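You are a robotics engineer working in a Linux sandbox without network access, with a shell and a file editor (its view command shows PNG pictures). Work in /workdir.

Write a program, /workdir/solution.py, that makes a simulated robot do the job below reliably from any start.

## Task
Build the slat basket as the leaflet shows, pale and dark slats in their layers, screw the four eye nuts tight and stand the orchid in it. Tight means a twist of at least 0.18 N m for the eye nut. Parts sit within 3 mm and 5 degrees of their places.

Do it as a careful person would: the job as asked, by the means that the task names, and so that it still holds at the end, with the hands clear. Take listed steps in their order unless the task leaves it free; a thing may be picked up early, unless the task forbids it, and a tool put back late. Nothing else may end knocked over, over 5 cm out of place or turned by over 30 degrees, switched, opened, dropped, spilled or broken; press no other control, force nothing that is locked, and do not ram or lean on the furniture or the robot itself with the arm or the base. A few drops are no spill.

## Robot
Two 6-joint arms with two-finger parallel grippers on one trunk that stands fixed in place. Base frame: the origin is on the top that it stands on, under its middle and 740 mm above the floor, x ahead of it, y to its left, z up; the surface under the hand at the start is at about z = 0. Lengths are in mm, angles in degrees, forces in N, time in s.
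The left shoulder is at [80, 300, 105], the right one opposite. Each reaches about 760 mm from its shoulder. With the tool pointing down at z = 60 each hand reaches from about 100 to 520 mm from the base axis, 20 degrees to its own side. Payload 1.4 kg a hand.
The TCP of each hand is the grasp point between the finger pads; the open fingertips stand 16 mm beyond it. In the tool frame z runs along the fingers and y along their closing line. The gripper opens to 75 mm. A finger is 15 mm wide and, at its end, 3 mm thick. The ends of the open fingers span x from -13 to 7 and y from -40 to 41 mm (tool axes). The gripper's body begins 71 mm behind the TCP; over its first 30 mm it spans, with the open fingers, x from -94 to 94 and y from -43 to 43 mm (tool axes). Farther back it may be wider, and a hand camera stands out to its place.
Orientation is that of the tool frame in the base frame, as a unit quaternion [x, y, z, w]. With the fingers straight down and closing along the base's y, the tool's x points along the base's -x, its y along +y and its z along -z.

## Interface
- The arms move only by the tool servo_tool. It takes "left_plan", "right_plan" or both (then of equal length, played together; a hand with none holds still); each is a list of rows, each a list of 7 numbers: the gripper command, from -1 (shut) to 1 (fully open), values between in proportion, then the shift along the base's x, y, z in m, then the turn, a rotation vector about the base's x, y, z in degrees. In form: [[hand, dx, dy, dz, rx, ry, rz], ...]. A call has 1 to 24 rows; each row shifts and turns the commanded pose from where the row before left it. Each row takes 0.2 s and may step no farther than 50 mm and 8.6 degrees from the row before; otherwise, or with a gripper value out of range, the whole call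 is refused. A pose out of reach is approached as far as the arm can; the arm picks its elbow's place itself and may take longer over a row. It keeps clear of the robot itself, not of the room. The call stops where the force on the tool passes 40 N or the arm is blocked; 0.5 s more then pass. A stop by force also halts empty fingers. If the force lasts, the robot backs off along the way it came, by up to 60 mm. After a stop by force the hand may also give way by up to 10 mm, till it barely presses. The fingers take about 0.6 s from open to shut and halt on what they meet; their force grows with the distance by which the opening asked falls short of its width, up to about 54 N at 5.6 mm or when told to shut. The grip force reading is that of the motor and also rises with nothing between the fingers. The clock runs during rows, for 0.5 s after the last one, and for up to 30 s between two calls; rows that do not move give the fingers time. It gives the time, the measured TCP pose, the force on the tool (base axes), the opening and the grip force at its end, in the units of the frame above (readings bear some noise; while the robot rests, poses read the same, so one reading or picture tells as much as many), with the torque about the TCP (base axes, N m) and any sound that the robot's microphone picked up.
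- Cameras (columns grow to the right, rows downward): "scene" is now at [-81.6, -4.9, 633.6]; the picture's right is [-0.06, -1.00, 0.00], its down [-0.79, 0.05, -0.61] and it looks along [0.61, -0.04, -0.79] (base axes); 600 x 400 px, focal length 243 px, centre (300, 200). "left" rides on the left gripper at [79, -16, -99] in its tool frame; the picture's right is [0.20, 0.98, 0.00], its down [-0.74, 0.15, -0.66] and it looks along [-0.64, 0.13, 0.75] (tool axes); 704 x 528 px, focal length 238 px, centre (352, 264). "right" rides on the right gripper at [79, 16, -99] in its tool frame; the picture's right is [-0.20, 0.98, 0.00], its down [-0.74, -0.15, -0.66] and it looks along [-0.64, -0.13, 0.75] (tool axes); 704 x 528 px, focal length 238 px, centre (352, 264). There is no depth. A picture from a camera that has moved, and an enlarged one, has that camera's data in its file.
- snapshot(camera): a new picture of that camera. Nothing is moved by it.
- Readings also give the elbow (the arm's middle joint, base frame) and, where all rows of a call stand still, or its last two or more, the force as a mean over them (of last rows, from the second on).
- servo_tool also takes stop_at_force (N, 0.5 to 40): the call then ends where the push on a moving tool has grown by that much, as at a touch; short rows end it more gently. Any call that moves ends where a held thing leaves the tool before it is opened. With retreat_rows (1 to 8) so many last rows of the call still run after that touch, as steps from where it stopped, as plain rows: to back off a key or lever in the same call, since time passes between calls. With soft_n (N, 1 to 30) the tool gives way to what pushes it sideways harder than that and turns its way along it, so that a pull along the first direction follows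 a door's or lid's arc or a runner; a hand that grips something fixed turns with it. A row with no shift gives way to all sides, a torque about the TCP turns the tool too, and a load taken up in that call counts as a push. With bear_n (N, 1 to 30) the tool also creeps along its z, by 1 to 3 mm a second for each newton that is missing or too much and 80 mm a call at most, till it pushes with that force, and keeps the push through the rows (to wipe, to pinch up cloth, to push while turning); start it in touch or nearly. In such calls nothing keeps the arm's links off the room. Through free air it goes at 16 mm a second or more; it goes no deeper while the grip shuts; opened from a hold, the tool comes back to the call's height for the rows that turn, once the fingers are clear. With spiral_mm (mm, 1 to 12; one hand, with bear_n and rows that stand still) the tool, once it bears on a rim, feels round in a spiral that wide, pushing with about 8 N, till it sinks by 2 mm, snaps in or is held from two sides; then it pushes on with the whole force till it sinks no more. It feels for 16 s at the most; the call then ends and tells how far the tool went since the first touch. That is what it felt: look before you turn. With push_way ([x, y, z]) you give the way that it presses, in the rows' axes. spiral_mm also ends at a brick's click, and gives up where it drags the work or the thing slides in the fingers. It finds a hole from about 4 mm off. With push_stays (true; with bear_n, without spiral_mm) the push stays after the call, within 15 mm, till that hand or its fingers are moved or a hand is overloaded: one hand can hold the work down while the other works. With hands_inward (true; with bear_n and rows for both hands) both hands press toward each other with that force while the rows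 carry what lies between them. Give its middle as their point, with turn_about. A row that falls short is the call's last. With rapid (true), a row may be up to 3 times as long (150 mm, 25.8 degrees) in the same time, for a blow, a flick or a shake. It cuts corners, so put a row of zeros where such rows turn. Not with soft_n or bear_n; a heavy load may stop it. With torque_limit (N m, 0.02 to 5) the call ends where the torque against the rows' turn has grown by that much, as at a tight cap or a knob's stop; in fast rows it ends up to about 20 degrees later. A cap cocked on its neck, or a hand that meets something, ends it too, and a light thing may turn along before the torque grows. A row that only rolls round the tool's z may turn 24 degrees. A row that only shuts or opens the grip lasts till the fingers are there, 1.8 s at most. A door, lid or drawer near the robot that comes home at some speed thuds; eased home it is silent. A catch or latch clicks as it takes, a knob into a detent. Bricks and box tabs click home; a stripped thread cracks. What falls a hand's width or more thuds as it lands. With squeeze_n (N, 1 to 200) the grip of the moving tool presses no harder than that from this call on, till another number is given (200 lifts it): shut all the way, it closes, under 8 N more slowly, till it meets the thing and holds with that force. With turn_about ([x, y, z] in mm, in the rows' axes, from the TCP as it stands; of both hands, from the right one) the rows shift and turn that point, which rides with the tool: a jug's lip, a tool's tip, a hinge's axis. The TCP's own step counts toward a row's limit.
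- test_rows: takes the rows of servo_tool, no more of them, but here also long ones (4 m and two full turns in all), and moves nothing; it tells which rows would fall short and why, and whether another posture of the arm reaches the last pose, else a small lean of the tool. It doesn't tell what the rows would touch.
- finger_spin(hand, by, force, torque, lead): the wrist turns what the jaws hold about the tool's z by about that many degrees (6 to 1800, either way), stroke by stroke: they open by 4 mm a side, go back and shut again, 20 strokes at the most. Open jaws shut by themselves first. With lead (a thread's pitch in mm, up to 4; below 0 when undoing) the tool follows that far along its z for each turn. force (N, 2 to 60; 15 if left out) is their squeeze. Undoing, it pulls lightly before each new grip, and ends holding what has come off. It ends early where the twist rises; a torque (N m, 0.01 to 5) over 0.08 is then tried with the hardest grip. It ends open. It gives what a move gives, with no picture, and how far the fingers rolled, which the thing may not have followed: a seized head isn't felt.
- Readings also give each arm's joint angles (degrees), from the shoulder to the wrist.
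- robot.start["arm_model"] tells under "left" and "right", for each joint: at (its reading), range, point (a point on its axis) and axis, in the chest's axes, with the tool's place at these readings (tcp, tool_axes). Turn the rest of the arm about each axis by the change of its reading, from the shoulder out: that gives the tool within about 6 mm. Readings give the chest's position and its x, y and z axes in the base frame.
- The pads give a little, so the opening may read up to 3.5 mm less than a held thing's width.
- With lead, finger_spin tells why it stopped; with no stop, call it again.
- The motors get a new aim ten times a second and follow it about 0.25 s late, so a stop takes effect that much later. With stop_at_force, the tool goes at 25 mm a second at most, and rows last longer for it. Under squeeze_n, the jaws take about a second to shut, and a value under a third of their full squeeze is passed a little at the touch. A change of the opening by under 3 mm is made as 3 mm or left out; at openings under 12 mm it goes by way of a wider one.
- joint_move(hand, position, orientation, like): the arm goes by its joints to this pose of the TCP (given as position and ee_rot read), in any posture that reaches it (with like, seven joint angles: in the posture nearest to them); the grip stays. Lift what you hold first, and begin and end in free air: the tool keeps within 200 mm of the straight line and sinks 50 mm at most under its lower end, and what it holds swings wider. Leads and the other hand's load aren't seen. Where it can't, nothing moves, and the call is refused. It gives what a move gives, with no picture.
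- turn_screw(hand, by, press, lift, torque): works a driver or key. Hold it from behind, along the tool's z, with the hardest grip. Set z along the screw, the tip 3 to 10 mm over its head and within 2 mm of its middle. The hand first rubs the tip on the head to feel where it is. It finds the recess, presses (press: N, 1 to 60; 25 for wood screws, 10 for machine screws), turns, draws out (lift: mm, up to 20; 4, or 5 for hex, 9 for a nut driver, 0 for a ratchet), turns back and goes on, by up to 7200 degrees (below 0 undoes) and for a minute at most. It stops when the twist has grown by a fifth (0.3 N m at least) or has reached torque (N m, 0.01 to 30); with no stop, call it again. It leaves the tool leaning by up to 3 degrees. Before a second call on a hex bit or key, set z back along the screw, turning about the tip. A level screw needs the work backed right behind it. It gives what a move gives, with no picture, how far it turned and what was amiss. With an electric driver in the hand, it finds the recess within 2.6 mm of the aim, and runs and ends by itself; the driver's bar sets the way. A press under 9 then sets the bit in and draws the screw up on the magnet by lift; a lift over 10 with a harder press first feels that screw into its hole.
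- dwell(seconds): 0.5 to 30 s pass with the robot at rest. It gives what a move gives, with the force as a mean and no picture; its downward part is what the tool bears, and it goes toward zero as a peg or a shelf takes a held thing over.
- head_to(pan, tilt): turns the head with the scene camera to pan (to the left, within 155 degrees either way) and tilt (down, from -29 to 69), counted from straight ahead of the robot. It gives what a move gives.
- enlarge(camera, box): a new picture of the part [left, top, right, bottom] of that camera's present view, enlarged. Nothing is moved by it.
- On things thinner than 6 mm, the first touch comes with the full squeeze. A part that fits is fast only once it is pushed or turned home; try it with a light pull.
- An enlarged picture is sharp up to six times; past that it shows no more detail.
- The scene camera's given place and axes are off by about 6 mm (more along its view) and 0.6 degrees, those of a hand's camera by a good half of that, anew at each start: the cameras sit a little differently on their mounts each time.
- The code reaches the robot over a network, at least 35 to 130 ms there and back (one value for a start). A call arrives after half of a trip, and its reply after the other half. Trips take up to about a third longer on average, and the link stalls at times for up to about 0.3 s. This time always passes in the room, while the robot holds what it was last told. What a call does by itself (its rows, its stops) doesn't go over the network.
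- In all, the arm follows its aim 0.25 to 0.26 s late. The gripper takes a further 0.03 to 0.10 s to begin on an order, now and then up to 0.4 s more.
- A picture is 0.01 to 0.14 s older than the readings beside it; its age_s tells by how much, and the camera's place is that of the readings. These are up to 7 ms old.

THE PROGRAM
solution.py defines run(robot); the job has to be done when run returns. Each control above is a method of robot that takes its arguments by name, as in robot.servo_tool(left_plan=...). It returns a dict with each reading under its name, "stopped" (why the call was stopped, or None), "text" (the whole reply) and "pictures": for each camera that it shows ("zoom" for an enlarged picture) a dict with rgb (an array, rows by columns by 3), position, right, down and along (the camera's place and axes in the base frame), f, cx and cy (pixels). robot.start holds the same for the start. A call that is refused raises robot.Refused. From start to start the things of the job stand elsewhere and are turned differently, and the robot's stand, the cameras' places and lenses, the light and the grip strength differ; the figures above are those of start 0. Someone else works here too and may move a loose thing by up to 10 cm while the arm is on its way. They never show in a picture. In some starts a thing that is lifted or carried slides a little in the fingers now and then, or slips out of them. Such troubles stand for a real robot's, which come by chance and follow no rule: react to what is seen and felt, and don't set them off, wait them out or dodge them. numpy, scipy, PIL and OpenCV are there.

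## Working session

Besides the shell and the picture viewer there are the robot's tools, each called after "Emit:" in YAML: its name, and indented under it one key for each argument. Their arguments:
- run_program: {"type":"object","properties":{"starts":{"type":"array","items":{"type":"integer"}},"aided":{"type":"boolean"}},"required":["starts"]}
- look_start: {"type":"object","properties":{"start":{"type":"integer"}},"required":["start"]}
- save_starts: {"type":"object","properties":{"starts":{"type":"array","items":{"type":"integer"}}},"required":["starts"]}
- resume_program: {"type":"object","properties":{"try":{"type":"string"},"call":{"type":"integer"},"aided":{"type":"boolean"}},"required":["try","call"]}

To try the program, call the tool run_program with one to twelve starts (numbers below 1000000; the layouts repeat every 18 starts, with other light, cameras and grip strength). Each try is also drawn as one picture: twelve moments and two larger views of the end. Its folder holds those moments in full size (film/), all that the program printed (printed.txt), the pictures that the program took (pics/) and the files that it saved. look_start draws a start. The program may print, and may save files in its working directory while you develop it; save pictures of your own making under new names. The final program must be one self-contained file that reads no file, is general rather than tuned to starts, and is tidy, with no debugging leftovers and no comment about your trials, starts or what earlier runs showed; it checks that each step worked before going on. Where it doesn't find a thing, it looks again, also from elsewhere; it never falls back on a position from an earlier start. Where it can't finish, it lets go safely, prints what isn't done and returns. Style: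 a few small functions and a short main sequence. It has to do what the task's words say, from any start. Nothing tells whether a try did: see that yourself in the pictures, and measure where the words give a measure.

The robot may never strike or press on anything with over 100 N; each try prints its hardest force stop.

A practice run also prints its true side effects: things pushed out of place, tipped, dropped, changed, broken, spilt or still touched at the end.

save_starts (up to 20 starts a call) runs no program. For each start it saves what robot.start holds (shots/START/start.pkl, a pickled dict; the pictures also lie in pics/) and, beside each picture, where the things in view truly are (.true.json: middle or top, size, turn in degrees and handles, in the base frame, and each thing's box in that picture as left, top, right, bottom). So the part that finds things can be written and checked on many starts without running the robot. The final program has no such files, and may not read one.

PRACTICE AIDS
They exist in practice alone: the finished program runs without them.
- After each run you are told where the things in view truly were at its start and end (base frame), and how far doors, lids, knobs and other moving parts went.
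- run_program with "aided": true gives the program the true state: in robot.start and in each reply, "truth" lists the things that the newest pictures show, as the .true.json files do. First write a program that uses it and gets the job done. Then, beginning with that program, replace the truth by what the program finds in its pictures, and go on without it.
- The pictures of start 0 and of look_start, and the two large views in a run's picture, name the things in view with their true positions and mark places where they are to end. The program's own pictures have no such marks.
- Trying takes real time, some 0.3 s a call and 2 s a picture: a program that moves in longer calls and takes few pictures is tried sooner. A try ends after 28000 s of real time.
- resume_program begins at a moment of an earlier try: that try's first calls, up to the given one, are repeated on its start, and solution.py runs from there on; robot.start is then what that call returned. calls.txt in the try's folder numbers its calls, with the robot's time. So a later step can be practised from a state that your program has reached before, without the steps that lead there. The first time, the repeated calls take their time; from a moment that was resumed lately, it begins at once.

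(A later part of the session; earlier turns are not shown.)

```bash
cd /workdir/dev; cat src/30_things.py src/50_site.py
```

```text
# ---------------------------------------------------------------- the things of the job

SLAT, HOLE_RADIUS = np.array([0, 0, 0, 80.1, 8.85, 7.0]), 4.0
BOARD_TOP, ROD_PLACE, ROD_TOP, ROD_RADIUS, PITCH_OF_LAYERS = 7.8, 62.0, 128.8, 2.8, 14.0
FLOOR_TOP = BOARD_TOP + 2 * PITCH_OF_LAYERS
RODS = grid((-ROD_PLACE, ROD_PLACE), (-ROD_PLACE, ROD_PLACE), [ROD_TOP])
JIG_BOXES = np.array(
    [[0, 0, BOARD_TOP / 2, 108.1, 108.1, BOARD_TOP / 2, PALE]]
    + [[a * 79.7, b * 63.1, BOARD_TOP + 6, 7, 18.1, 6, PALE] for a in (-1, 1) for b in (-1, 1)]
    + [[a * 63.3, b * 88.2, BOARD_TOP + 6, 23.3, 7, 6, PALE] for a in (-1, 1) for b in (-1, 1)]
    + [[a * ROD_PLACE, 0, BOARD_TOP + 7, 8.8, 80.2, 7, DARK] for a in (-1, 1)]
    + [[0, b * 27, FLOOR_TOP - 7, 70.5, 6.6, 7, DARK] for b in (-1, 0, 1)])
BASE_BOXES_FROM = 9
HOLES = grid((-ROD_PLACE, ROD_PLACE), [0], [SLAT[5]])
THREADS = [(rod - [0, 0, 16], rod - [0, 0, 2], ROD_RADIUS) for rod in RODS]
RING, TUBE, COLLAR, COLLAR_TOP, NUT_FOOT = 11.0, 3.0, 9.0, -15.0, -25.0  # heights from the ring's middle
POT_FOOT, POT_WAIST, POT_HEIGHT, ORCHID_HEIGHT = 22.3, 23.5, 72.0, 146.0


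def nut_distance(P):
    """How far points in an eye nut's frame lie outside of it."""
    x, y, z = np.moveaxis(P, -1, 0)
    ring = np.hypot(np.hypot(x, z) - RING, y) - TUBE
    side = np.hypot(x, y) - COLLAR + np.maximum(z - COLLAR_TOP, 0)
    return np.minimum(ring, np.maximum(side, np.maximum(NUT_FOOT - z, z - COLLAR_TOP - 3.5)))


def pot_edges(view, X):
    eye = inv(X)[:3, 3]
    return plain_outline(view, X, np.r_[cone_rims((0, 0, 2), (0, 0, 52), (POT_FOOT, POT_WAIST), eye, 16),
                                        end_rims(POT_FOOT, 0, -1, eye)], BLACK, LIGHT)


def leaf(rank, azimuth):
    """The outline of one of the orchid's leaves: ribbons that bend outward, the lowest the most, in a flat fan."""
    t = np.linspace(0, 1, 7)
    edge = np.c_[3 + (38 - 5.4 * rank) * t ** 1.6, 13.6 * np.sqrt(t - t * t), 69 + (43.6 + 5.7 * rank) * t ** 0.76]
    return np.r_[edge, edge[::-1] * [1, -1, 1]] @ rz(azimuth * DEG).T


LEAVES = np.array([leaf(*each) for each in enumerate((15, 185, -13, 159, -2, 184))])


def collar_edges(view, X):
    """The upper rim of a nut's collar, but for the part behind the ring."""
    out = circle(1, 0, 60)
    out = out[out[:, :2] @ unit(inv(X)[:2, 3]) > -0.5]
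    return plain_outline(view, X, np.stack([COLLAR * out + [0, 0, COLLAR_TOP], np.cross(AXES[2], out), out], 1), GREY)


class Kind:
    """A sort of loose thing in one pose of rest; inside are points on it at rest, outside points on the bench round it."""

    def __init__(self, name, tone, edges, box, rest, inside, outside):
        self.name, self.tone, self.edges, self.box, self.rest = name, tone, edges, np.array(box, float), rest
        self.inside, self.outside = inside, outside
        self.skin = self.box[:3] + grid(*(np.linspace(-half, half, 2 + int(half / 4)) for half in self.box[3:]))

    def likeness(self, view, P):
        uv = view.spots(P)
        return np.where(view.shows(uv), view.tone(self.tone, uv), 0.4).astype(np.float32)

    def closely(self, view, T):
        """The pose from a close view, in which even the bench's height may be found a little off."""
        return T

    def in_hand(self, view, T):
        return Fit(view, T, self.edges, spread([4, 0.5, 2.5], [1, 2, 1]), (16, 12, 8, 5, 3))


class Outlined(Kind):
    """A kind that is found by its outline, after moves (along, across, yaw) have been tried from a likely spot."""

    slack = 4.0  # how far off the best of the moves may be

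    def __init__(self, moves, *rest):
        super().__init__(*rest)
        self.moves = moves

    def find(self, view, spot):
        """The resting pose near this spot that agrees best with the picture, and how well."""
        along, across, yaw = self.moves.T[..., None]

        def likeness(P):
            flat = spot[0] + 1j * spot[1] + np.exp(1j * yaw) * (P[:, 0] + along + 1j * (P[:, 1] + across))
            return self.likeness(view, np.dstack([flat.real, flat.imag, np.broadcast_to(P[:, 2], flat.shape)])).mean(1)

        scores = likeness(self.inside) - likeness(self.outside)
        along, across, yaw = self.moves[scores.argmax()]
        guess = level(spot[0], spot[1], 0, yaw) @ shift(along, across) @ self.rest
        if scores.max() < 0.45:
            return guess, 0.0
        reach = np.clip(self.slack * view.f / apart(view.pose, guess), 3, 16)
        fit = Fit(view, guess, self.edges, resting(guess), (reach, reach, max(reach / 2, 2), 2))
        return fit.pose, scores.max() * fit.share * (fit.share > 0.5)


class Orchids(Outlined):
    """The pot tells where an orchid stands, and the leaves how it is turned."""

    slack = 10.0

    def by_leaves(self, view, T):
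        """The pose turned till the leaves and the green of the picture cover each other best, and how well they do."""
        box = view.spots(apply(T, corners(np.array([0, 0, 105, 48, 48, 45])))).clip(0, view.hidden.shape[::-1]).astype(int)
        window = tuple(slice(*span) for span in zip(box.min(0)[::-1], box.max(0)[::-1]))
        green, shown = view.like[window][..., LEAF], view.hidden[window] == 0

        def cover(X):
            drawn = np.zeros(np.add(shown.shape, 1), np.uint8)
            for spots in view.spots(apply(X, LEAVES)) - box.min(0):
                cv2.fillPoly(drawn, [np.int32(8 * spots.clip(-9999, 9999))], 1, shift=3)
            return (drawn[:-1, :-1] * green)[shown].sum() / (np.maximum(drawn[:-1, :-1], green)[shown].sum() + 50)

        return max(((X, cover(X)) for X in (T @ level(0, 0, 0, turn * DEG) for turn in range(0, 360, 2))), key=lambda x: x[1])

    def find(self, view, spot):
        T, score = super().find(view, spot)
        T, cover = self.by_leaves(view, T) if score else (T, 0.0)
        return T, score + cover / 3

    def in_hand(self, view, T):
        return Fit(view, T, self.edges, spread([3, 3, 1.2], [2, 2, 1]), (16, 12, 8, 5, 3))


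class Slats(Outlined):
    """From near by, a slat's ends are often out of view, and its holes tell where it is along its length."""

    def close_edges(self, view, X):
        sides, out = box_rims(SLAT, inv(X)[:3, 3], 2.5, 2.0 / view.f), circle(1, 0, 28)
        holes = [np.stack([hole + HOLE_RADIUS * out, np.cross(AXES[2], out), -out], 1) for hole in HOLES]
        return plain_outline(view, X, np.concatenate([sides, *holes]), self.tone,
                             np.repeat([ANY, SHADE], [len(sides), 2 * len(out)]))

    def onto_holes(self, view, T, reach=30):
        """The pose slid along the slat to where its holes fall best on dark spots in the wood."""
        slides = np.arange(-reach, reach + 0.1, 1.0)
        inner, outer = (view.spots(apply(T, slides[:, None, None, None] * AXES[0] + HOLES[:, None] + circle(r, 0, 10)))
                        for r in (HOLE_RADIUS - 1.5, HOLE_RADIUS + 1.8))
        darker = np.clip(view.tone(SHADE, inner) - view.tone(SHADE, outer), -0.3, 0.3) * view.tone(self.tone, outer)
        scores = (darker * view.shows(inner) * view.shows(outer)).mean(-1).sum(-1)
        return T @ shift(slides[scores.argmax()] * (scores.max() > 0.1))

    def closely(self, view, T):
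        return Fit(view, self.onto_holes(view, T), self.close_edges, resting(T, height=3.0), (6, 4, 3, 2)).pose

    def in_hand(self, view, T):
        fits = [Fit(view, self.onto_holes(view, T @ pose(ry(pitch * DEG))), self.close_edges,
                    spread([4, 0.3, 2.5], [0.5, 3, 0.3]), (16, 12, 8, 5, 3)) for pitch in (0, -8, 8, -16, 16)]
        return max(fits, key=lambda fit: fit.count * (fit.share - 0.5))


def nut_votes(T, eye, P):
    """For the rays through the points P: where a nut at T looks grey (+) and where what lies round it shows (-).

    What faces the bench mirrors it and tells nothing."""
    P = apply(inv(T), P)
    rays = unit(P - apply(inv(T), eye))
    along = (P[..., None, :] + np.arange(-21, 22, 1.4)[:, None] * rays[..., None, :]).astype(np.float32)
    gaps = nut_distance(along)
    hit = np.take_along_axis(along, (gaps < 0).argmax(-1)[..., None, None], -2)
    normal = unit(nut_distance(hit + 0.3 * AXES) - nut_distance(hit - 0.3 * AXES))
    upward = (rays - 2 * (rays * normal).sum(-1, keepdims=True) * normal) @ T[2, :3] > -0.2
    grey, around = (gaps.min(-1) < 0) & upward, (gaps.min(-1) > 0) & (gaps.min(-1) < 5)
    return (grey / max(grey.sum(), 1) - 1.5 * around / around.sum()).astype(np.float32)


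class Nuts(Kind):
    def find(self, view, spot):
        """The resting pose near this spot that agrees best with the picture, and how well."""
        middle = apply(self.rest, self.box[:3])
        starts = [shift(*(view.ground(view.spots(spot), middle[2] + above) - middle)[:2]) @ self.rest for above in (0, 12)]
        T, score = max((self.match(view, T, 3.0, 8, range(0, 360, 30)) for T in starts), key=lambda found: found[1])
        for least, cell, reach, turns in ((0.27, 2.5, 3, range(0, 360, 15)), (0.38, 1.0, 4, range(-12, 13, 4))):
            T, score = self.match(view, T, cell, reach, turns) if score > least else (T, 0.0)
        return T, score * (score > 0.44)

    def match(self, view, T, cell, reach, turns):
        """Try these turns about the vertical and shifts by up to reach cells across the line of sight."""
        eye, middle = view.pose[:3, 3], apply(T, self.box[:3])
        side = unit(np.cross(middle - eye, AXES[2]))
        ways, count = cell * np.array([side, unit(np.cross(middle - eye, side))]), int(24 / cell) + reach
        P = middle + np.dstack(np.mgrid[-count:count + 1, -count:count + 1]) @ ways
        poses = [level(*middle, turn * DEG) @ shift(*-middle) @ T for turn in turns]
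        patch, window = self.likeness(view, P), P[reach:-reach, reach:-reach]
        scores = np.array([cv2.matchTemplate(patch, nut_votes(X, eye, window), cv2.TM_CCORR) for X in poses])
        weights = scores - scores.max() + 0.02
        near = np.argwhere(weights > 0)
        near = near[np.abs(near - np.unravel_index(scores.argmax(), scores.shape)).max(1) <= 2]
        k, *place = np.average(near, 0, weights[tuple(near.T)])
        moved = view.ground(view.spots(middle + (np.array(place) - reach) @ ways), middle[2])
        return level(*moved, np.interp(k, range(len(turns)), turns) * DEG) @ shift(*-middle) @ T, scores.max()


def slat_kind(name, tone):
    beside = np.r_[grid(range(-60, 61, 24), (-21, 21), [7]), grid((-96, -91, 91, 96), [0], [7])]
    return Slats(grid(range(-72, 73, 6), (-4, 0, 4), np.arange(0, 180, 3) * DEG),
                 name, tone, lambda view, X: outline(view, X, np.r_[SLAT, tone][None], step=2.5),
                 SLAT, shift(z=7), grid(np.linspace(-76, 76, 10), (-5, 5), [7]), beside)


SLATS = {PALE: slat_kind("pale slat", PALE), DARK: slat_kind("dark slat", DARK)}
NUT_BOX, NUT_PARTS = [0, 0, -5.5, 14, 9, 19.5], ([0, 0, 0, 14, 4.5, 14], [0, 0, -19, 9, 9, 6])
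NUT = Nuts("eye nut", GREY, collar_edges, NUT_BOX, pose(ry(-102 * DEG) @ rz(90 * DEG), (0, 0, 5.3)),
           np.r_[circle(RING, 6, 10), grid((15, 20), (-3, 3), [15])], circle(27, 0, 12) + [5, 0, 0])
UPRIGHT_NUT = Nuts("eye nut", GREY, collar_edges, NUT_BOX, shift(z=-NUT_FOOT),
                   circle(RING, 0, 10)[:, [0, 2, 1]] - [0, 0, NUT_FOOT], circle(27, 0, 12))
ORCHID = Orchids(grid(range(-60, 61, 3), range(-60, 61, 3), [0]),
                 "orchid", BLACK, pot_edges, [0, 0, ORCHID_HEIGHT / 2, 42, 30, ORCHID_HEIGHT / 2], pose(),
                 np.concatenate([circle(17, z, 6) for z in (3, 15, 30, 45)]),
                 np.concatenate([circle(r, z, 12) for r, z in ((28, 0), (36, 0), (33, 30))]))

STOCK = {"pale slat": 8, "dark slat": 6, "eye nut": 4, "orchid": 1}
AS_SUPPLIED = (*SLATS.values(), NUT, ORCHID)
KINDS = (*AS_SUPPLIED, UPRIGHT_NUT)


class Thing:
    def __init__(self, kind, T, score=1.0):
        self.kind, self.pose, self.score, self.failures, self.stays_free = kind, T, score, 0, False

    def is_gone(self, view):
        """Whether a view shows the bare bench in its place."""
        uv = view.spots(apply(self.pose @ inv(self.kind.rest), self.kind.inside))
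        return np.mean(view.shows(uv) * (view.tone(TABLE, uv) - view.tone(BLACK, uv) > 0.6)) > 0.6

    def covers(self, point, margin):
        return (np.abs(apply(inv(self.pose), point) - self.kind.box[:3]) < self.kind.box[3:] + margin).all()

    def clashes(self, other):
        line = np.linspace(-1, 1, 9)[:, None] * AXES[0] * (other.kind.box[3] - 5) + other.kind.box[:3]
        return any(self.covers(point, 3) for point in apply(other.pose, line))


def merged(things):
    """The things without those that clash with one that was seen better."""
    kept = []
    for thing in sorted(things, key=lambda t: -t.score):
        if not any(other.clashes(thing) or thing.clashes(other) for other in kept):
            kept.append(thing)
    return kept


def likely_spots(view, tone, centre, radius, cell=3.0):
    """Places on the table where this tone stands out from its surroundings, the clearest first."""
    steps = np.arange(-radius, radius + 1, cell)
    P = np.dstack([*np.meshgrid(centre[0] + steps, centre[1] + steps), np.full((len(steps),) * 2, 7.0)])
    uv = view.spots(P)
    shown = view.shows(uv) & (np.linalg.norm(P - view.pose[:3, 3], axis=-1) < 2.4 * view.pose[2, 3])
    like = np.where(shown, view.tone(tone, uv), 0).astype(np.float32)
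    peak = cv2.GaussianBlur(like, (0, 0), 7 / cell) - cv2.GaussianBlur(like, (0, 0), 35 / cell)
    tops = (peak > 0.25) & (peak == cv2.dilate(peak, np.ones((11, 11))))
    return P[tops][np.argsort(-peak[tops])]


def resting(T, height=1.2):
    """The information, in a thing's own frame, that it rests on the table near the pose T."""
    axes = np.kron(np.eye(2), T[:3, :3])
    return axes.T @ spread([8, 8, height], [0.3, 0.3, 8]) @ axes


def on_the_bench(view, kind, T):
    """Whether the bench shows round a thing, as it does not round a drawing of it."""
    uv = view.spots(apply(T @ inv(kind.rest), kind.outside * [1.2, 1.2, 0]))
    return view.shows(uv) @ (view.tone(TABLE, uv) - 0.25) > 0


def sightings(view, kind, centre, radius):
    """The things of one kind that a view shows on the table round this centre."""
    found = []
    for spot in likely_spots(view, kind.tone, centre, radius)[:40]:
        if any(thing.covers(spot, 12) for thing in found):
            continue
        T, score = kind.find(view, spot)
        if score > 0 and on_the_bench(view, kind, T):
            found.append(Thing(kind, T, score))
    return found


# ---------------------------------------------------------------- the bench and what is on it

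CELL, MAP_CORNER, MAP_SIZE = 4.0, np.array([-160.0, -1000.0]), (270, 500)
MAP = np.dstack([*np.meshgrid(*(c + CELL * np.arange(n) for c, n in zip(MAP_CORNER, MAP_SIZE)), indexing="ij"),
                 np.zeros(MAP_SIZE)])
WALL_WAYS = circle(1, 0, 120)[np.r_[-37:-22, -7:8], :2]  # the walls stand behind the bench and to its right
LEAFLET_LEAN, GUARD = 0.4, 35.0  # the robot keeps its arms this much farther apart than they are wide
HEAD_POST = (shift(-80, 0, 300), np.array([0, 0, 300.0]), 55.0)


def solid(T, box, radius=0.0):
    """An obstacle: a box in the frame T, with its corners rounded."""
    return T @ shift(*box[:3]), np.maximum(np.array(box[3:6]) - radius, 0), radius


def distances(solids, P):
    """The distance from each point to the nearest of the solids."""
    frames, halves, radii = (np.array(column) for column in zip(*solids))
    out = np.abs((P - frames[:, None, :3, 3]) @ frames[:, :3, :3]) - halves[:, None]
    return (np.linalg.norm(np.maximum(out, 0), axis=-1) + np.minimum(out.max(-1), 0) - radii[:, None]).min(0)


def large_parts(mask, least, width):
    """The mask without what is narrower than so many cells, and without its parts under this area (mm^2)."""
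    disc = cv2.getStructuringElement(cv2.MORPH_ELLIPSE, (width, width))
    _, labels, stats, _ = cv2.connectedComponentsWithStats(cv2.morphologyEx(mask.astype(np.uint8), cv2.MORPH_OPEN, disc))
    return (labels > 0) & (stats[labels, cv2.CC_STAT_AREA] * CELL ** 2 > least)


def signed_distance(mask):
    outside, inside = (cv2.distanceTransform(m.astype(np.uint8), cv2.DIST_L2, 5) for m in (~mask, mask))
    return CELL * (np.minimum(outside, 250) - inside - 0.5)


class Site:
    """The arms, the jig with what is built in it, the loose things and the fixed obstacles."""

    def __init__(self, robot):
        self.robot, self.arms = robot, [Arm(robot, hand) for hand in SIDE]
        self.calibration = Calibration(self.arms)
        self.things, self.built, self.move = [], [], None
        self.seen, self.bare = np.zeros((2, *MAP_SIZE))
        self.bench, self.room = np.zeros(MAP_SIZE, bool), np.full((2, *MAP_SIZE), 999.0, np.float32)
        self.feet = np.any([(np.abs(MAP - foot)[..., :2] < [85, 130]).all(-1) for foot in FOOT.values()], 0)
        self.walls = np.full(len(WALL_WAYS), 9999.0)
        self.dice = np.random.default_rng(0)

    @property
    def jig(self):
        return self.calibration.jig

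    @property
    def builder(self):
        """The arm that is nearer to the jig."""
        return min(self.arms, key=lambda arm: np.linalg.norm(arm.foot - self.jig[:3, 3]))

    def other(self, arm):
        return self.arms[arm is self.arms[0]]

    def unused(self, name):
        return STOCK[name] - sum(kind.name == name for kind, _ in self.built)

    def sightings(self, view, kinds, centre, radius):
        """The loose things in a view. The jig's wood is hidden only after the nuts, which show well against it."""
        found = []
        for metal, solids in ((True, self.jig_metal()), (False, self.jig_solids())):
            for T, half, rounding in solids:
                view.hide(apply(T, corners(np.r_[0, 0, 0, half + rounding])), 2)
            for kind in kinds:
                if (kind.tone == GREY) == metal and self.unused(kind.name):
                    found += sightings(view, kind, centre, radius)
        return [thing for thing in found if np.abs(inv(self.jig) @ thing.pose)[:2, 3].max() > JIG_BOXES[0, 3] - 5]

    def list_things(self, found):
        """Keep of each sort as many as there should be, the best seen."""
        found = merged([t for t in found if (self.walls - WALL_WAYS @ t.pose[:2, 3]).min() > 0])
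        self.things = [t for name in STOCK for t in [t for t in found if t.kind.name == name][:self.unused(name)]]

    def jig_boxes(self):
        """The jig, the basket's base and the slats laid so far, in the jig's frame."""
        laid = [np.r_[T[:3, 3], np.abs(T[:3, :3]) @ SLAT[3:], kind.tone] for kind, T in self.built if kind.tone in SLATS]
        return np.vstack([JIG_BOXES, *laid])

    def jig_edges(self, view, X):
        return outline(view, X, self.jig_boxes(), THREADS)

    def basket_edges(self, view, X):
        return outline(view, X, self.jig_boxes(), THREADS, first=BASE_BOXES_FROM)

    def jig_metal(self):
        rods = [solid(self.jig, [x, y, z / 2, 3, 3, z / 2], 3) for x, y, z in RODS]
        return rods + [solid(self.jig @ T, box, 3) for kind, T in self.built if kind is UPRIGHT_NUT for box in NUT_PARTS]

    def jig_solids(self):
        orchid = [solid(self.jig @ T, kind.box) for kind, T in self.built if kind is ORCHID]
        return [solid(self.jig, box) for box in self.jig_boxes()] + self.jig_metal() + orchid

    def arm_balls(self, arm, q=None):
        places, _, T = arm.chain(arm.joints() if q is None else q)
        hand = balls(apply(T, [[-35, 0, -90], [-20, 0, -25], [60, 0, -100], [-44, 0, -150]]), 68)
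        return np.r_[link_balls(places), hand, balls([arm.foot - [0, 0, 55]], 75)]

    def obstacles(self, arm, but=None, parked=False):
        """All that an arm has to keep clear of, with the other arm as it stands or as it will be parked."""
        other, out = self.other(arm), [HEAD_POST, solid(shift(*arm.foot), [-20, 0, -95, 0, 0, 0], 55)]
        out += [(shift(*b[:3]), np.zeros(3), b[3] + GUARD) for b in self.arm_balls(other, other.parked if parked else None)]
        out += [solid(t.pose, t.kind.box, 30 * (t.kind is ORCHID)) for t in self.things if t is not but]
        return out + (self.jig_solids() if self.jig is not None else [])

    def on_bench(self, P):
        return pixels(np.uint8(self.bench), (P[:, :2] - MAP_CORNER)[None, :, ::-1] / CELL).all()

    def room_at(self, P):
        """The distance from points to the walls, to the leaflet, which leans back, and to plants, which spread upward."""
        leaflet, plants = (pixels(room, (P[:, :2] - P[:, 2:] * [lean, 0] - MAP_CORNER)[None, :, ::-1] / CELL)[0]
                           for room, lean in zip(self.room, (LEAFLET_LEAN, 0)))
        leaves = np.interp(P[:, 2], (70, 200, 330, 430), (0, 100, 100, 0))
        return np.min([(self.walls - P[:, :2] @ WALL_WAYS.T).min(1), leaflet, plants - leaves], 0)

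    def clearance(self, arm, q, opening, solids, load=None):
        """The least distance from the arm at these joint angles, with a load (kind, pose in hand), to anything."""
        places, _, T = arm.chain(q)
        hand, links = hand_balls(arm.hand, opening), link_balls(places)[3:]
        own = np.r_[np.c_[apply(T, hand[:, :3]), hand[:, 3]], links]
        over_table = 3 + 4 * (own[:, 2] - own[:, 3]).min()
        if load:
            own = np.r_[own, balls(apply(T @ load[1], load[0].skin), 0)]
        middle = apply(T, [-20, 0, -50])
        near = [s for s in solids if np.linalg.norm(s[0][:3, 3] - middle) < 190 + np.linalg.norm(s[1]) + s[2]]
        to_solids = min((distances(near or solids[:1], own[:, :3]) - own[:, 3]).min(),
                        (distances(solids, links[:, :3]) - links[:, 3]).min())
        return min(over_table, to_solids, (self.room_at(own[:, :3]) - own[:, 3]).min(), arm.camera_gap(q))

    def hide_robot(self, view, arm):
        for ball in self.arm_balls(self.other(arm)):
            if apply(inv(view.pose), ball[:3])[2] > 70:
                view.hide(corners(np.r_[ball[:3], np.full(3, 0.8 * ball[3])]))
        for each in self.arms:
            view.hide(corners(np.r_[each.foot[:2], 0, 55, 118, 4]))

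    def chart(self, lens, bare):
        """Note where a picture shows the bench bare, and with that how far off the walls are at the least."""
        uv = lens.spots(MAP)
        shown = lens.shows(uv) & (np.linalg.norm(MAP - lens.pose[:3, 3], axis=-1) < 2.8 * lens.pose[2, 3])
        self.seen += shown
        self.bare += shown & (pixels(bare, uv) > 0)
        self.bench = large_parts(self.bare > 0.3 * self.seen, 9000, 5)
        self.walls = (MAP[self.bench | self.feet][:, :2] @ WALL_WAYS.T).max(0)

    def chart_tall_things(self):
        """What hides the bench from nearly all sides is tall, and the largest such thing is the leaflet."""
        hull = cv2.convexHull(np.argwhere(self.bench)[:, ::-1].astype(np.int32))
        self.bench = (cv2.fillConvexPoly(np.zeros(MAP_SIZE, np.uint8), hull, 1) > 0) & ~self.feet
        tall = large_parts(self.bench & (MAP[..., 0] > 150) & (self.bare < 0.3 * self.seen), 900, 7)
        leaflet = large_parts(tall, 30000, 1)
        self.room = np.array([signed_distance(leaflet), signed_distance(tall & ~leaflet)])


# ---------------------------------------------------------------- getting about

def posture(arm, azimuth, lift, tilt):
    """Joint angles that hold the hand as high as it goes with this lean of the upper arm and tilt of the tool."""
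    return DEG * np.array([-SIDE[arm.hand] * azimuth, lift, 99 - tilt - lift, 81, 90, 0])


def azimuth_of(arm, point):
    return np.arctan2(*(point - arm.foot)[1::-1]) / DEG


def check_route(site, arm, stations, solids, ends):
    """Close waypoints along the stations and their clearances, or None where the way gets too tight."""
    legs = [np.linspace(a, b, int(np.abs((b - a) * [450, 450, 450, 280, 220, 130]).max() / 14) + 2)[1:]
            for a, b in zip(stations, stations[1:])]
    waypoints, gaps = np.concatenate(legs), {}
    for k in site.dice.permutation(len(waypoints)):
        gaps[k] = site.clearance(arm, waypoints[k], arm.value("width"), solids, arm.held)
        T = arm.fk(waypoints[k])
        if gaps[k] < min(22, *(gap - 1.5 + 0.12 * apart(T, end) for gap, end in ends)):
            return None
    return waypoints, np.array([gaps[k] for k in range(len(waypoints))])


def detours(site, arm, start, goal):
    """Lists of stations from start to goal, roughly the shortest first."""
    def raised(q, share):
        return q + share * np.r_[0, (posture(arm, 0, -10, 22) - q)[1:4], 0, 0]

    yield [start, goal]
    for a, b in sorted(grid(*2 * [(0, 0.15, 0.3, 0.6, 1)]).tolist(), key=sum)[1:]:
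        yield [start, raised(start, a), raised(goal, b), goal]
    for _ in range(150):
        a, b = (raised(q, site.dice.uniform(0, 0.4)) + site.dice.normal(0, 7 * DEG, 6) for q in (start, goal))
        if min(arm.leeway(a), arm.leeway(b)) > 1:
            yield [start, a, raised(a, 0.8), raised(b, 0.8), b, goal]


def travel(site, arm, goal):
    """Take the arm to these joint angles, clear of everything and the slower the nearer things are."""
    arm.start_afresh()
    start, solids = arm.joints(), site.obstacles(arm)
    ends = [(site.clearance(arm, q, arm.value("width"), solids, arm.held), arm.fk(q)) for q in (start, goal)]
    for stations in detours(site, arm, start, goal):
        route = check_route(site, arm, stations, solids, ends)
        if route:
            gaps = np.pad(route[1], 3, "edge")
            return arm.follow(route[0], np.clip([0.6 * gaps[k:k + 7].min() for k in range(len(route[0]))], 6, 36))
    raise Mishap(f"no clear way was found for the {arm.hand} arm")


def park(site, arm):
    if np.abs(arm.joints() - arm.parked).max() > 4 * DEG:
        travel(site, arm, arm.parked)


def choose_parking(site, arm):
    """Park the arm as far outward as there is room."""
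    for azimuth in range(10, 51, 10):
        q = np.r_[-azimuth * DEG, PARKED[1:]]
        if site.clearance(arm, q, OPEN, [HEAD_POST]) < 40:
            break
        arm.parked = q
```

```bash
cd /workdir/dev; cat src/40_arm.py src/60_survey.py
```

```text
# ---------------------------------------------------------------- an arm

APEX = np.array([6.0, 1.5, TIP])  # the fingertip's corner that the hand's camera sees foremost
JOINTS, STAND, CAMERA = slice(0, 18), slice(18, 24), slice(24, 30)
USUAL_ERRORS = np.r_[np.zeros(6), 0, 0.08, 0.08, 0.55, 1.5, 0, 0, 0, 0, 0.15, 0, 0, np.zeros(12)]
ERROR_RANGES = np.r_[0.7, 1.2, 1.2, 4, 3, 4,  # the joints' offsets
                     0.01, 0.06, 0.1, 0.3, 0.6, 0.01,  # their sag for each N m
                     0.01, 0.1, 0.01, 0.2, 0.1, 0.05,  # their play toward the load
                     20, 6, 4, DEG, DEG, 1e-4,  # the foot's shift and lean
                     2.5, 2.5, 5, 0.35 * DEG, 0.35 * DEG, 0.35 * DEG]  # the camera's place on the hand
JOINT_PLAY = np.array([0.15, 0.06, 0.06, 0.08, 0.1, 0.1]) * DEG
RUN_UP = np.array([1.2, 0, 0, 0, 1.5, 1.5]) * DEG
PARKED = np.array([0, -15, 94, 81, 90, 0]) * DEG


class Arm:
    """One arm. Its motors' readings are off by errors that are learnt from pictures.

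    Methods take and give true poses. As the motors read poses, sent is their command, and aim is where
    it is expected to take them against friction."""

    def __init__(self, robot, hand):
        self.robot, self.hand, self.reply = robot, hand, robot.start
        self.picture = robot.start["pictures"][hand]
        self.tint, self.mount = table_hue(self.picture["rgb"]), inv(self.read()) @ given_pose(self.picture)
        self.expected, self.certainty = USUAL_ERRORS.copy(), np.diag(ERROR_RANGES ** -2.0)
        self.aim = self.sent = self.read()
        self.opening, self.mask_margin, self.parked = OPEN, 7.0, PARKED
        self.held, self.held_width = None, 0.0  # the kind of the thing in the hand with its pose there, and its width
        self.set_errors(USUAL_ERRORS)

    def set_errors(self, errors):
        self.errors, self.foot = errors, FOOT[self.hand] + errors[STAND][:3]
        self.stand = shift(*FOOT[self.hand]) @ nudge(errors[STAND]) @ shift(*-FOOT[self.hand])
        self.camera = self.mount @ nudge(errors[CAMERA])

    def value(self, name):
        return np.array(self.reply[f"{self.hand}_{name}"], float)

    def read(self):
        return pose(Rot.from_quat(self.value("ee_rot")).as_matrix(), self.value("position"))

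    def error_terms(self, q):
        load = weight_torques(self.hand, q + DEG * self.errors[:6])
        return DEG * np.c_[np.eye(6), np.diag(load), np.diag(np.tanh(load / 0.05))]

    def true_joints(self, q):
        return q + self.error_terms(q) @ self.errors[JOINTS]

    def motor_joints(self, true):
        q = true - DEG * self.errors[:6]
        for _ in range(2):
            q = q + true - self.true_joints(q)
        return q

    def chain(self, q):
        places, axes, T = chain(self.hand, q)
        return apply(self.stand, places), axes @ self.stand[:3, :3].T, self.stand @ T

    def fk(self, q):
        return self.stand @ fk(self.hand, q)

    def ik(self, T):
        return ik(self.hand, inv(self.stand) @ T)

    def joints(self):
        return self.true_joints(ik(self.hand, self.read()))

    def where(self):
        return self.fk(self.joints())

    def leeway(self, q):
        return min(leeway(q), leeway(q - DEG * self.errors[:6]))

    def camera_gap(self, q):
        return camera_gap(self.hand, q - DEG * self.errors[:6]) if q[2] > 110 * DEG else np.inf

    def lens(self, T, opening):
        """What the hand's camera would see from this tool pose."""
        lens = Lens(self.picture, T @ self.camera)
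        for hull in hand_hulls(opening):
            lens.hide(apply(T, hull))
        return lens

    def zoom_box(self, T, points, margin):
        """The part of the picture that holds these points, with a margin in pixels."""
        h, w = self.picture["rgb"].shape[:2]
        uv = Lens(self.picture, T @ self.camera).spots(points).clip(0, [w, h])
        low, high = uv.min(0) - margin, uv.max(0) + margin
        size = np.array([4, 3]) * int(np.clip(max((high - low) / [4, 3]), w / 24 + 1, w / 4))
        corner = np.clip((low + high - size) / 2, 0, [w, h] - size).astype(int)
        return [*corner.tolist(), *(corner + size).tolist()]

    def shoot(self, box=None):
        if box is None:
            return self.robot.snapshot(camera=self.hand)["pictures"][self.hand]
        return self.robot.enlarge(camera=self.hand, box=box)["pictures"]["zoom"]

    def look(self, points=None, margin=12):
        """A view from the hand's camera, enlarged to these points if any are given, with the hand left out."""
        T = self.where()
        view = View(self.shoot(None if points is None else self.zoom_box(T, points, margin)),
                    T @ self.camera, self.tint)
        for hull in hand_hulls(self.value("width")):
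            view.hide(apply(T, hull), self.mask_margin)
        DEV.view(self, view)  #DBG
        return view

    def rows_to(self, T):
        """The rows that take the aim to a pose, as few as may be."""
        start, grip = self.aim, float(np.clip(2 * self.opening / OPEN - 1, -1, 1))
        count = int(max(apart(start, T) / 48, turned(start, T) / (8.4 * DEG))) + 1
        for goal in (between(start, T, (k + 1) / count) for k in range(count)):
            step = np.round(goal[:3, 3] - self.aim[:3, 3], 1)
            turn = np.round(Rot.from_matrix(goal[:3, :3] @ self.aim[:3, :3].T).as_rotvec(degrees=True), 2)
            self.aim, self.sent = (pose(Rot.from_rotvec(turn * DEG).as_matrix() @ X[:3, :3], X[:3, 3] + step)
                                   for X in (self.aim, self.sent))
            yield [grip, *(step / 1000).tolist(), *turn.tolist()]

    def play(self, joints, **options):
        """Send the motors through these joint angles, a row each. Gives the reason of a stop, if any."""
        rows = (row for q in joints for row in self.rows_to(fk(self.hand, q)))
        while some := list(itertools.islice(rows, 24)):
            self.reply = self.robot.servo_tool(**{self.hand + "_plan": some}, **options)
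            if self.reply["stopped"] or "out of reach" in self.reply["text"]:
                self.aim = self.sent = self.read()
                say("stop", self.hand, self.reply["stopped"] or [l for l in self.reply["text"].split("\n") if "out of reach" in l])  #DBG
                return self.reply["stopped"] or "its way is out of reach"
            if "leant" in self.reply["text"]: say("LEANT", [l for l in self.reply["text"].split("\n") if "leant" in l])  #DBG
        return None

    def make_up(self, share):
        """From now on send the motors farther by this share of what they lag behind."""
        if apart(self.sent, self.read()) > 16:
            raise Mishap(f"the {self.hand} arm is held up")
        self.aim = between(self.aim, self.read(), share)

    def start_afresh(self):
        """In free air: stop making up for any lag, and notice where the robot has cut the command short."""
        if apart(self.sent, self.read()) > 10 or turned(self.sent, self.read()) > 3 * DEG:
            say("RESYNC", apart(self.sent, self.read()), turned(self.sent, self.read()) / DEG)  #DBG
            self.sent = self.read()
        self.aim = self.sent

    def paced(self, waypoints, steps):
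        """Motor joint angles along true waypoints, the tool going so many mm a row (and turning to match)."""
        joints = np.array([ik(self.hand, self.aim)] + [self.motor_joints(q) for q in waypoints])
        poses = [fk(self.hand, q) for q in joints]
        rows = [max(apart(A, B), 300 * turned(A, B), 150 * np.abs(a - b).max()) / step + 1e-6
                for A, B, a, b, step in zip(poses, poses[1:], joints, joints[1:], np.resize(steps, len(waypoints)))]
        clock = np.r_[0, np.cumsum(rows)]
        ticks = np.linspace(0, clock[-1], int(clock[-1]) + 2)[1:]
        return list(np.array([np.interp(ticks, clock, column) for column in joints.T]).T)

    def follow(self, waypoints, steps, **options):
        joints = self.paced(waypoints, steps)
        stop = self.play(joints + joints[-1:], **options)
        if stop:
            raise Mishap(f"the {self.hand} arm was stopped: {stop}")
        if self.has_lost_load():
            raise Mishap(f"the {self.held[0].name} slipped out of the hand")

    def has_lost_load(self):
        return self.held and self.value("width") < min(self.held_width - 3, 0.6 * self.held_width)

    def line_to(self, T):
        start = self.fk(self.true_joints(ik(self.hand, self.aim)))
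        return [self.ik(between(start, T, share)) for share in np.linspace(0, 1, 9)[1:]]

    def straight(self, T, step=10.0, **options):
        self.follow(self.line_to(T), step, **options)

    def set_jaws(self, opening, rows=3):
        self.opening = opening
        self.play([ik(self.hand, self.aim)] * rows)
        return float(self.value("width"))

    def settle(self, T, step, within):
        """Go straight to T, and send the motors farther where the tool is left behind."""
        self.straight(T, step)
        for _ in range(2):
            say("  settle", self.where()[:3, 3] - T[:3, 3], self.value("contact_force"))  #DBG
            if apart(self.where(), T) > within:
                self.make_up(0.8)
                self.straight(T, 2.0)

    def arrive(self, T, within, marks=((0, 0, 0),), tries=4):
        """Come down to T with each joint turning the same way every time, and make up for what friction holds back,
        till these points of the tool's frame stand over their places."""
        for _ in range(tries):
            self.follow([self.ik(shift(z=10) @ T) + RUN_UP, self.ik(shift(z=3) @ T), self.ik(T)], [8, 4, 2])
            off = np.linalg.norm((apply(self.where(), marks) - apply(T, marks)) * [1, 1, 0.35], axis=1).max()
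            say("  arrive", off, (apply(self.where(), marks) - apply(T, marks)).ravel())  #DBG
            self.make_up(np.clip(off / 3, 0.4, 0.9))
            if off < within:
                break


# ---------------------------------------------------------------- calibration

def twists_of(places, axes, B):
    """The motions, in the frame B, of a unit turn about each of these axes, as columns."""
    places, axes = apply(inv(B), places), axes @ B[:3, :3]
    return np.c_[np.cross(places, axes), axes].T


def motions_of(T, B):
    """The motions, in the frame B, of unit shifts along and turns about the axes of T, as columns."""
    turns = twists_of(np.tile(T[:3, 3], (3, 1)), T[:3, :3].T, B)
    return np.c_[np.r_[turns[3:], np.zeros((3, 3))], turns]


def pose_doubt(arm, q, B):
    """The covariance, in the frame B, that the joints' play gives to what the hand's camera sees."""
    J = twists_of(*arm.chain(q)[:2], B) * JOINT_PLAY
    return J @ J.T + np.linalg.inv(spread(0.25, 0.04))


class Calibration:
    """Finds the arms' errors and the jig's pose that agree best with all sightings of the jig."""

    def __init__(self, arms):
        self.arms, self.sights, self.jig = arms, [], None

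    def add(self, arm, fit, rounds=2):
        if self.jig is None:
            self.jig = level(*fit.pose[:2, 3], 0, heading(fit.pose))
        doubt = np.linalg.inv(fit.gained + spread(30, 10)) + pose_doubt(arm, arm.joints(), fit.pose)
        self.sights.append((arm, ik(arm.hand, arm.read()), fit.seen, np.linalg.inv(doubt)))
        for _ in range(rounds):
            self.improve()

    def residual(self, arm, q, seen):
        """How far the jig should lie from where it was seen, and how that changes with the arm's errors."""
        places, axes, T = arm.chain(arm.true_joints(q))
        camera = T @ arm.camera
        J = np.c_[twists_of(places, axes, self.jig) @ arm.error_terms(q),
                  motions_of(shift(*arm.foot), self.jig), motions_of(camera, self.jig)]
        return twist(inv(camera @ seen) @ self.jig), -J

    def improve(self):
        own = {arm: slice(3 + 30 * k, 33 + 30 * k) for k, arm in enumerate(self.arms)}
        H, g = 1e-9 * np.eye(63), np.zeros(63)
        for arm in self.arms:
            H[own[arm], own[arm]], g[own[arm]] = arm.certainty, arm.certainty @ (arm.expected - arm.errors)
        for arm, q, seen, weight in self.sights:
            J = np.c_[np.eye(6)[:, [0, 1, 5]], np.zeros((6, 60))]
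            miss, J[:, own[arm]] = self.residual(arm, q, seen)
            weight = weight / np.sqrt(1 + miss @ weight @ miss / 30)
            H, g = H + J.T @ weight @ J, g - J.T @ weight @ miss
        step = np.linalg.solve(H, g)
        self.jig = self.jig @ level(step[0], step[1], 0, step[2])
        for arm in self.arms:
            arm.set_errors(arm.errors + step[own[arm]])


def fingertips(arm):
    return np.concatenate(both_fingers(APEX[None], arm.value("width")))


def apex_pixel(bright, expected, way):
    """The foremost point of the dark finger that points this way near the expected pixel."""
    uv = np.dstack(np.meshgrid(np.arange(bright.shape[1]), np.arange(bright.shape[0])))
    near, ahead = np.linalg.norm(uv - expected, axis=-1) < 0.13 * bright.shape[1], (uv - expected) @ way
    finger, behind = np.percentile(bright[near & (ahead < 0)], 4), np.median(bright[near])
    _, labels, stats, _ = cv2.connectedComponentsWithStats((near & (bright < 0.6 * finger + 0.4 * behind)).astype(np.uint8))
    dark = labels == 1 + stats[1:, cv2.CC_STAT_AREA].argmax()
    tip = uv[dark & (ahead > ahead[dark].max() - 2.5)].mean(0)
    return tip + way * (ahead[dark].max() - (tip - expected) @ way + 0.5)


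def learn_fingertips(arm, pictures):
    """Correct the camera's place on the hand by the fingertips, the one thing that is dark in all these pictures."""
    bright = cv2.GaussianBlur(np.sort([p["rgb"].max(-1) for p in pictures], axis=0)[-2].astype(np.float32), (0, 0), 1)
    tips = fingertips(arm)

    def spots(error, points=tips):
        return Lens(pictures[0], arm.mount @ nudge(error)).spots(points)

    error = arm.errors[CAMERA]
    ways = unit(spots(error) - spots(error, tips * [0, 1.1, 0]))
    found = np.array([apex_pixel(bright, spot, way) for spot, way in zip(spots(error), ways)])
    DEV.tips(arm, bright, found)  #DBG
    J = np.array([(spots(error + 1e-4 * e) - spots(error)).ravel() / 1e-4 for e in np.eye(6)]).T
    miss, noise = (found - spots(error)).ravel() + J @ error, 0.6 * pictures[0]["f"] / 800
    weight = np.linalg.inv(noise ** 2 * np.eye(4) + 0.3 ** 2 * J[:, :3] @ J[:, :3].T)
    certainty = arm.certainty[CAMERA, CAMERA] + J.T @ weight @ J
    estimate = np.linalg.solve(certainty, J.T @ weight @ miss)
    if (miss - J @ estimate) @ weight @ miss < 40:
        arm.expected[CAMERA], arm.certainty[CAMERA, CAMERA], arm.mask_margin = estimate, certainty, 1.5
    say("tips", arm.hand, error[:3], estimate[:3], (miss - J @ estimate) @ weight @ miss)  #DBG


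# ---------------------------------------------------------------- looking round

JIG_HULL = np.r_[corners(JIG_BOXES[0]), RODS]


def raise_hands(site):
    """Leave the start pose upward and back, before anything is known of the bench."""
    for arm in site.arms:
        azimuth = azimuth_of(arm, arm.chain(arm.joints())[0][4])
        arm.straight(shift(z=20) @ arm.where())
        for goal in (posture(arm, azimuth, 10, 22), posture(arm, azimuth, -15, 20), PARKED):
            arm.follow(np.linspace(arm.joints(), goal, 8)[1:], 25)


def board_guesses(view):
    """Poses of the jig from the large wooden patches of a view, allowing for a camera that is some degrees off."""
    uv = view.spots(MAP)
    shown = view.shows(uv) & (np.linalg.norm(MAP - view.pose[:3, 3], axis=-1) < 2.8 * view.pose[2, 3])
    wood = cv2.blur((shown * (view.tone(PALE, uv) + view.tone(DARK, uv))).astype(np.float32), (5, 5)) > 0.6
    patches = cv2.morphologyEx(wood.astype(np.uint8), cv2.MORPH_OPEN, cv2.getStructuringElement(cv2.MORPH_ELLIPSE, (19, 19)))
    for contour in cv2.findContours(patches, cv2.RETR_EXTERNAL, cv2.CHAIN_APPROX_SIMPLE)[0]:
        middle, size, angle = cv2.minAreaRect(MAP[contour[:, 0, 1], contour[:, 0, 0], :2].astype(np.float32))
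        if 140 < min(size) and max(size) < 360:
            for quarter, turn, far in grid((0, 90), (-6, 0, 6), (0.9, 1, 1.1)):
                X = inv(view.pose) @ level(*middle, 0, ((angle + quarter + 90) % 180 - 90 + turn) * DEG)
                yield view.pose @ pose(X[:3, :3], far * X[:3, 3])


def find_jig(site, arm):
    """Look round till the jig shows, and take the arm's first bearing from it."""
    for azimuth, lift, tilt in ((25, -5, 22), (50, 5, 26), (5, -5, 22), (35, 12, 32), (65, 5, 26), (25, -15, 14)):
        travel(site, arm, posture(arm, -SIDE[arm.hand] * azimuth, lift, tilt))
        view = arm.look()
        site.hide_robot(view, arm)
        guesses = [slide(view, guess, site.jig_edges, 14) for guess in board_guesses(view)]
        if not guesses:
            continue
        fit = best_fit(view, guesses, site.jig_edges, spread(20, 6), (8, 8, 5, 4, 2))
        say("find_jig", arm.hand, azimuth, fit.share, fit.count, fit.pose[:3, 3])  #DBG
        if fit.share > 0.5:
            if site.jig is not None and np.cos(heading(fit.pose) - heading(site.jig)) < 0:
                fit.pose = fit.pose @ level(0, 0, 0, np.pi)
            view = arm.look(apply(fit.pose, JIG_HULL))
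            fit = Fit(view, fit.pose, site.jig_edges, spread(10, 4), (6, 4, 3, 2))
            if fit.share > 0.55:
                return site.calibration.add(arm, fit, rounds=5)
    raise Mishap(f"the {arm.hand} hand's camera did not find the jig")


def calibration_postures(site, arm, count):
    """Postures that differ widely, stay near the shoulder and well above the bench, and show the jig."""
    solids, options = site.obstacles(arm), []
    marks = apply(site.jig, grid(*2 * [(-100, -50, 0, 50, 100)], [10]))
    for _ in range(1500):
        swing, r, z, yaw, tilt, lean = site.dice.uniform([-8, 200, 190, -80, 5, -25], [75, 370, 300, 80, 45, 25])
        T = level(*arm.foot[:2], 0, -SIDE[arm.hand] * swing * DEG) @ pose(pointing(yaw, tilt, lean), (r, 0, z))
        q = arm.ik(T)
        if len(options) < 90 and arm.leeway(q) > 3 and q[1] > -18 * DEG:
            lens = arm.lens(T, OPEN)
            if lens.shows(lens.spots(marks), 25).mean() > 0.7 and site.clearance(arm, q, OPEN, solids) > 45:
                options.append(q)
    chosen = [arm.joints()]
    for _ in range(count if options else 0):
        chosen.append(max(options, key=lambda q: min(np.linalg.norm((q - c) * [2.5, 2, 2, 2, 1.5, 1]) for c in chosen)))
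    return chosen[1:]


def calibrate(site, arm):
    """Learn the arm's errors from views of the jig, and its camera's place from the fingertips."""
    box, tip_pictures, good = arm.zoom_box(pose(), fingertips(arm), 36), [], 0
    for q in calibration_postures(site, arm, 11):
        travel(site, arm, q)
        tip_pictures.append(arm.shoot(box))
        view = arm.look(apply(site.jig, JIG_HULL), 35 if good < 5 else 12)
        guess = slide(view, site.jig, site.jig_edges, 40 if good < 5 else 16)
        fit = Fit(view, guess, site.jig_edges, spread(10, 4), (12, 10, 8, 5, 3, 2))
        say("  cal", arm.hand, round(fit.share, 2), fit.count, twist(inv(site.jig) @ fit.pose) / [1, 1, 1, DEG, DEG, DEG])  #DBG
        if fit.share > 0.55:
            site.calibration.add(arm, fit, rounds=3)
            good += 1
    if good < 4:
        raise Mishap(f"the {arm.hand} hand's camera saw too little of the jig")
    learn_fingertips(arm, tip_pictures)
    for _ in range(3):
        site.calibration.improve()


def sweep(site, arm, stagger):
    """Views of the bench from near and from high postures, swinging only as far as it is known to be clear."""
    h, w = arm.picture["rgb"].shape[:2]
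    far_part = np.array([[0.24 * w, 0.06 * h], [0.76 * w, 0.58 * h]])
    outward = SIDE[arm.hand] * np.array([0, 25, 50, 75, 100, -25, -50, -72]) + stagger
    park(site, site.other(arm))
    for k, azimuth in enumerate(outward):
        for lift, tilt, part in ((-15, 13, None), (8, 30, far_part))[k % 2 * (k < 5):]:
            q = posture(arm, azimuth, lift, tilt)
            if k == 0 or site.clearance(arm, q, OPEN, site.obstacles(arm)) > 20:
                travel(site, arm, q)
                view = arm.look(None if part is None else arm.lens(arm.where(), OPEN).ground(part, 0), 0)
                site.hide_robot(view, arm)
                yield view


def take_stock(site, views):
    """List the loose things that these views show, and chart the bench."""
    found, charts, kinds = [], [], KINDS if site.things else AS_SUPPLIED
    for view in views:
        found += site.sightings(view, kinds, view.pose[:2, 3], 700)
        site.things = [thing for thing in site.things if not thing.is_gone(view)]
        charts.append((view.lens(), np.uint8(cv2.blur(view.like[..., TABLE], (4, 4)) > 0.8)))
        site.chart(*charts[-1])
        DEV.keep("survey", [view])  #DBG
    site.list_things(found + site.things)
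    site.seen[:] = site.bare[:] = 0
    for lens, bare in charts:
        for thing in site.things:
            lens.hide(apply(thing.pose, corners(thing.kind.box)), 8)
        site.chart(lens, bare)
    site.chart_tall_things()


def survey(site, stagger=0):
    """Look over the whole bench with both hands."""
    take_stock(site, (view for arm in site.arms for view in sweep(site, arm, stagger)))
    for arm in site.arms:
        choose_parking(site, arm)
```

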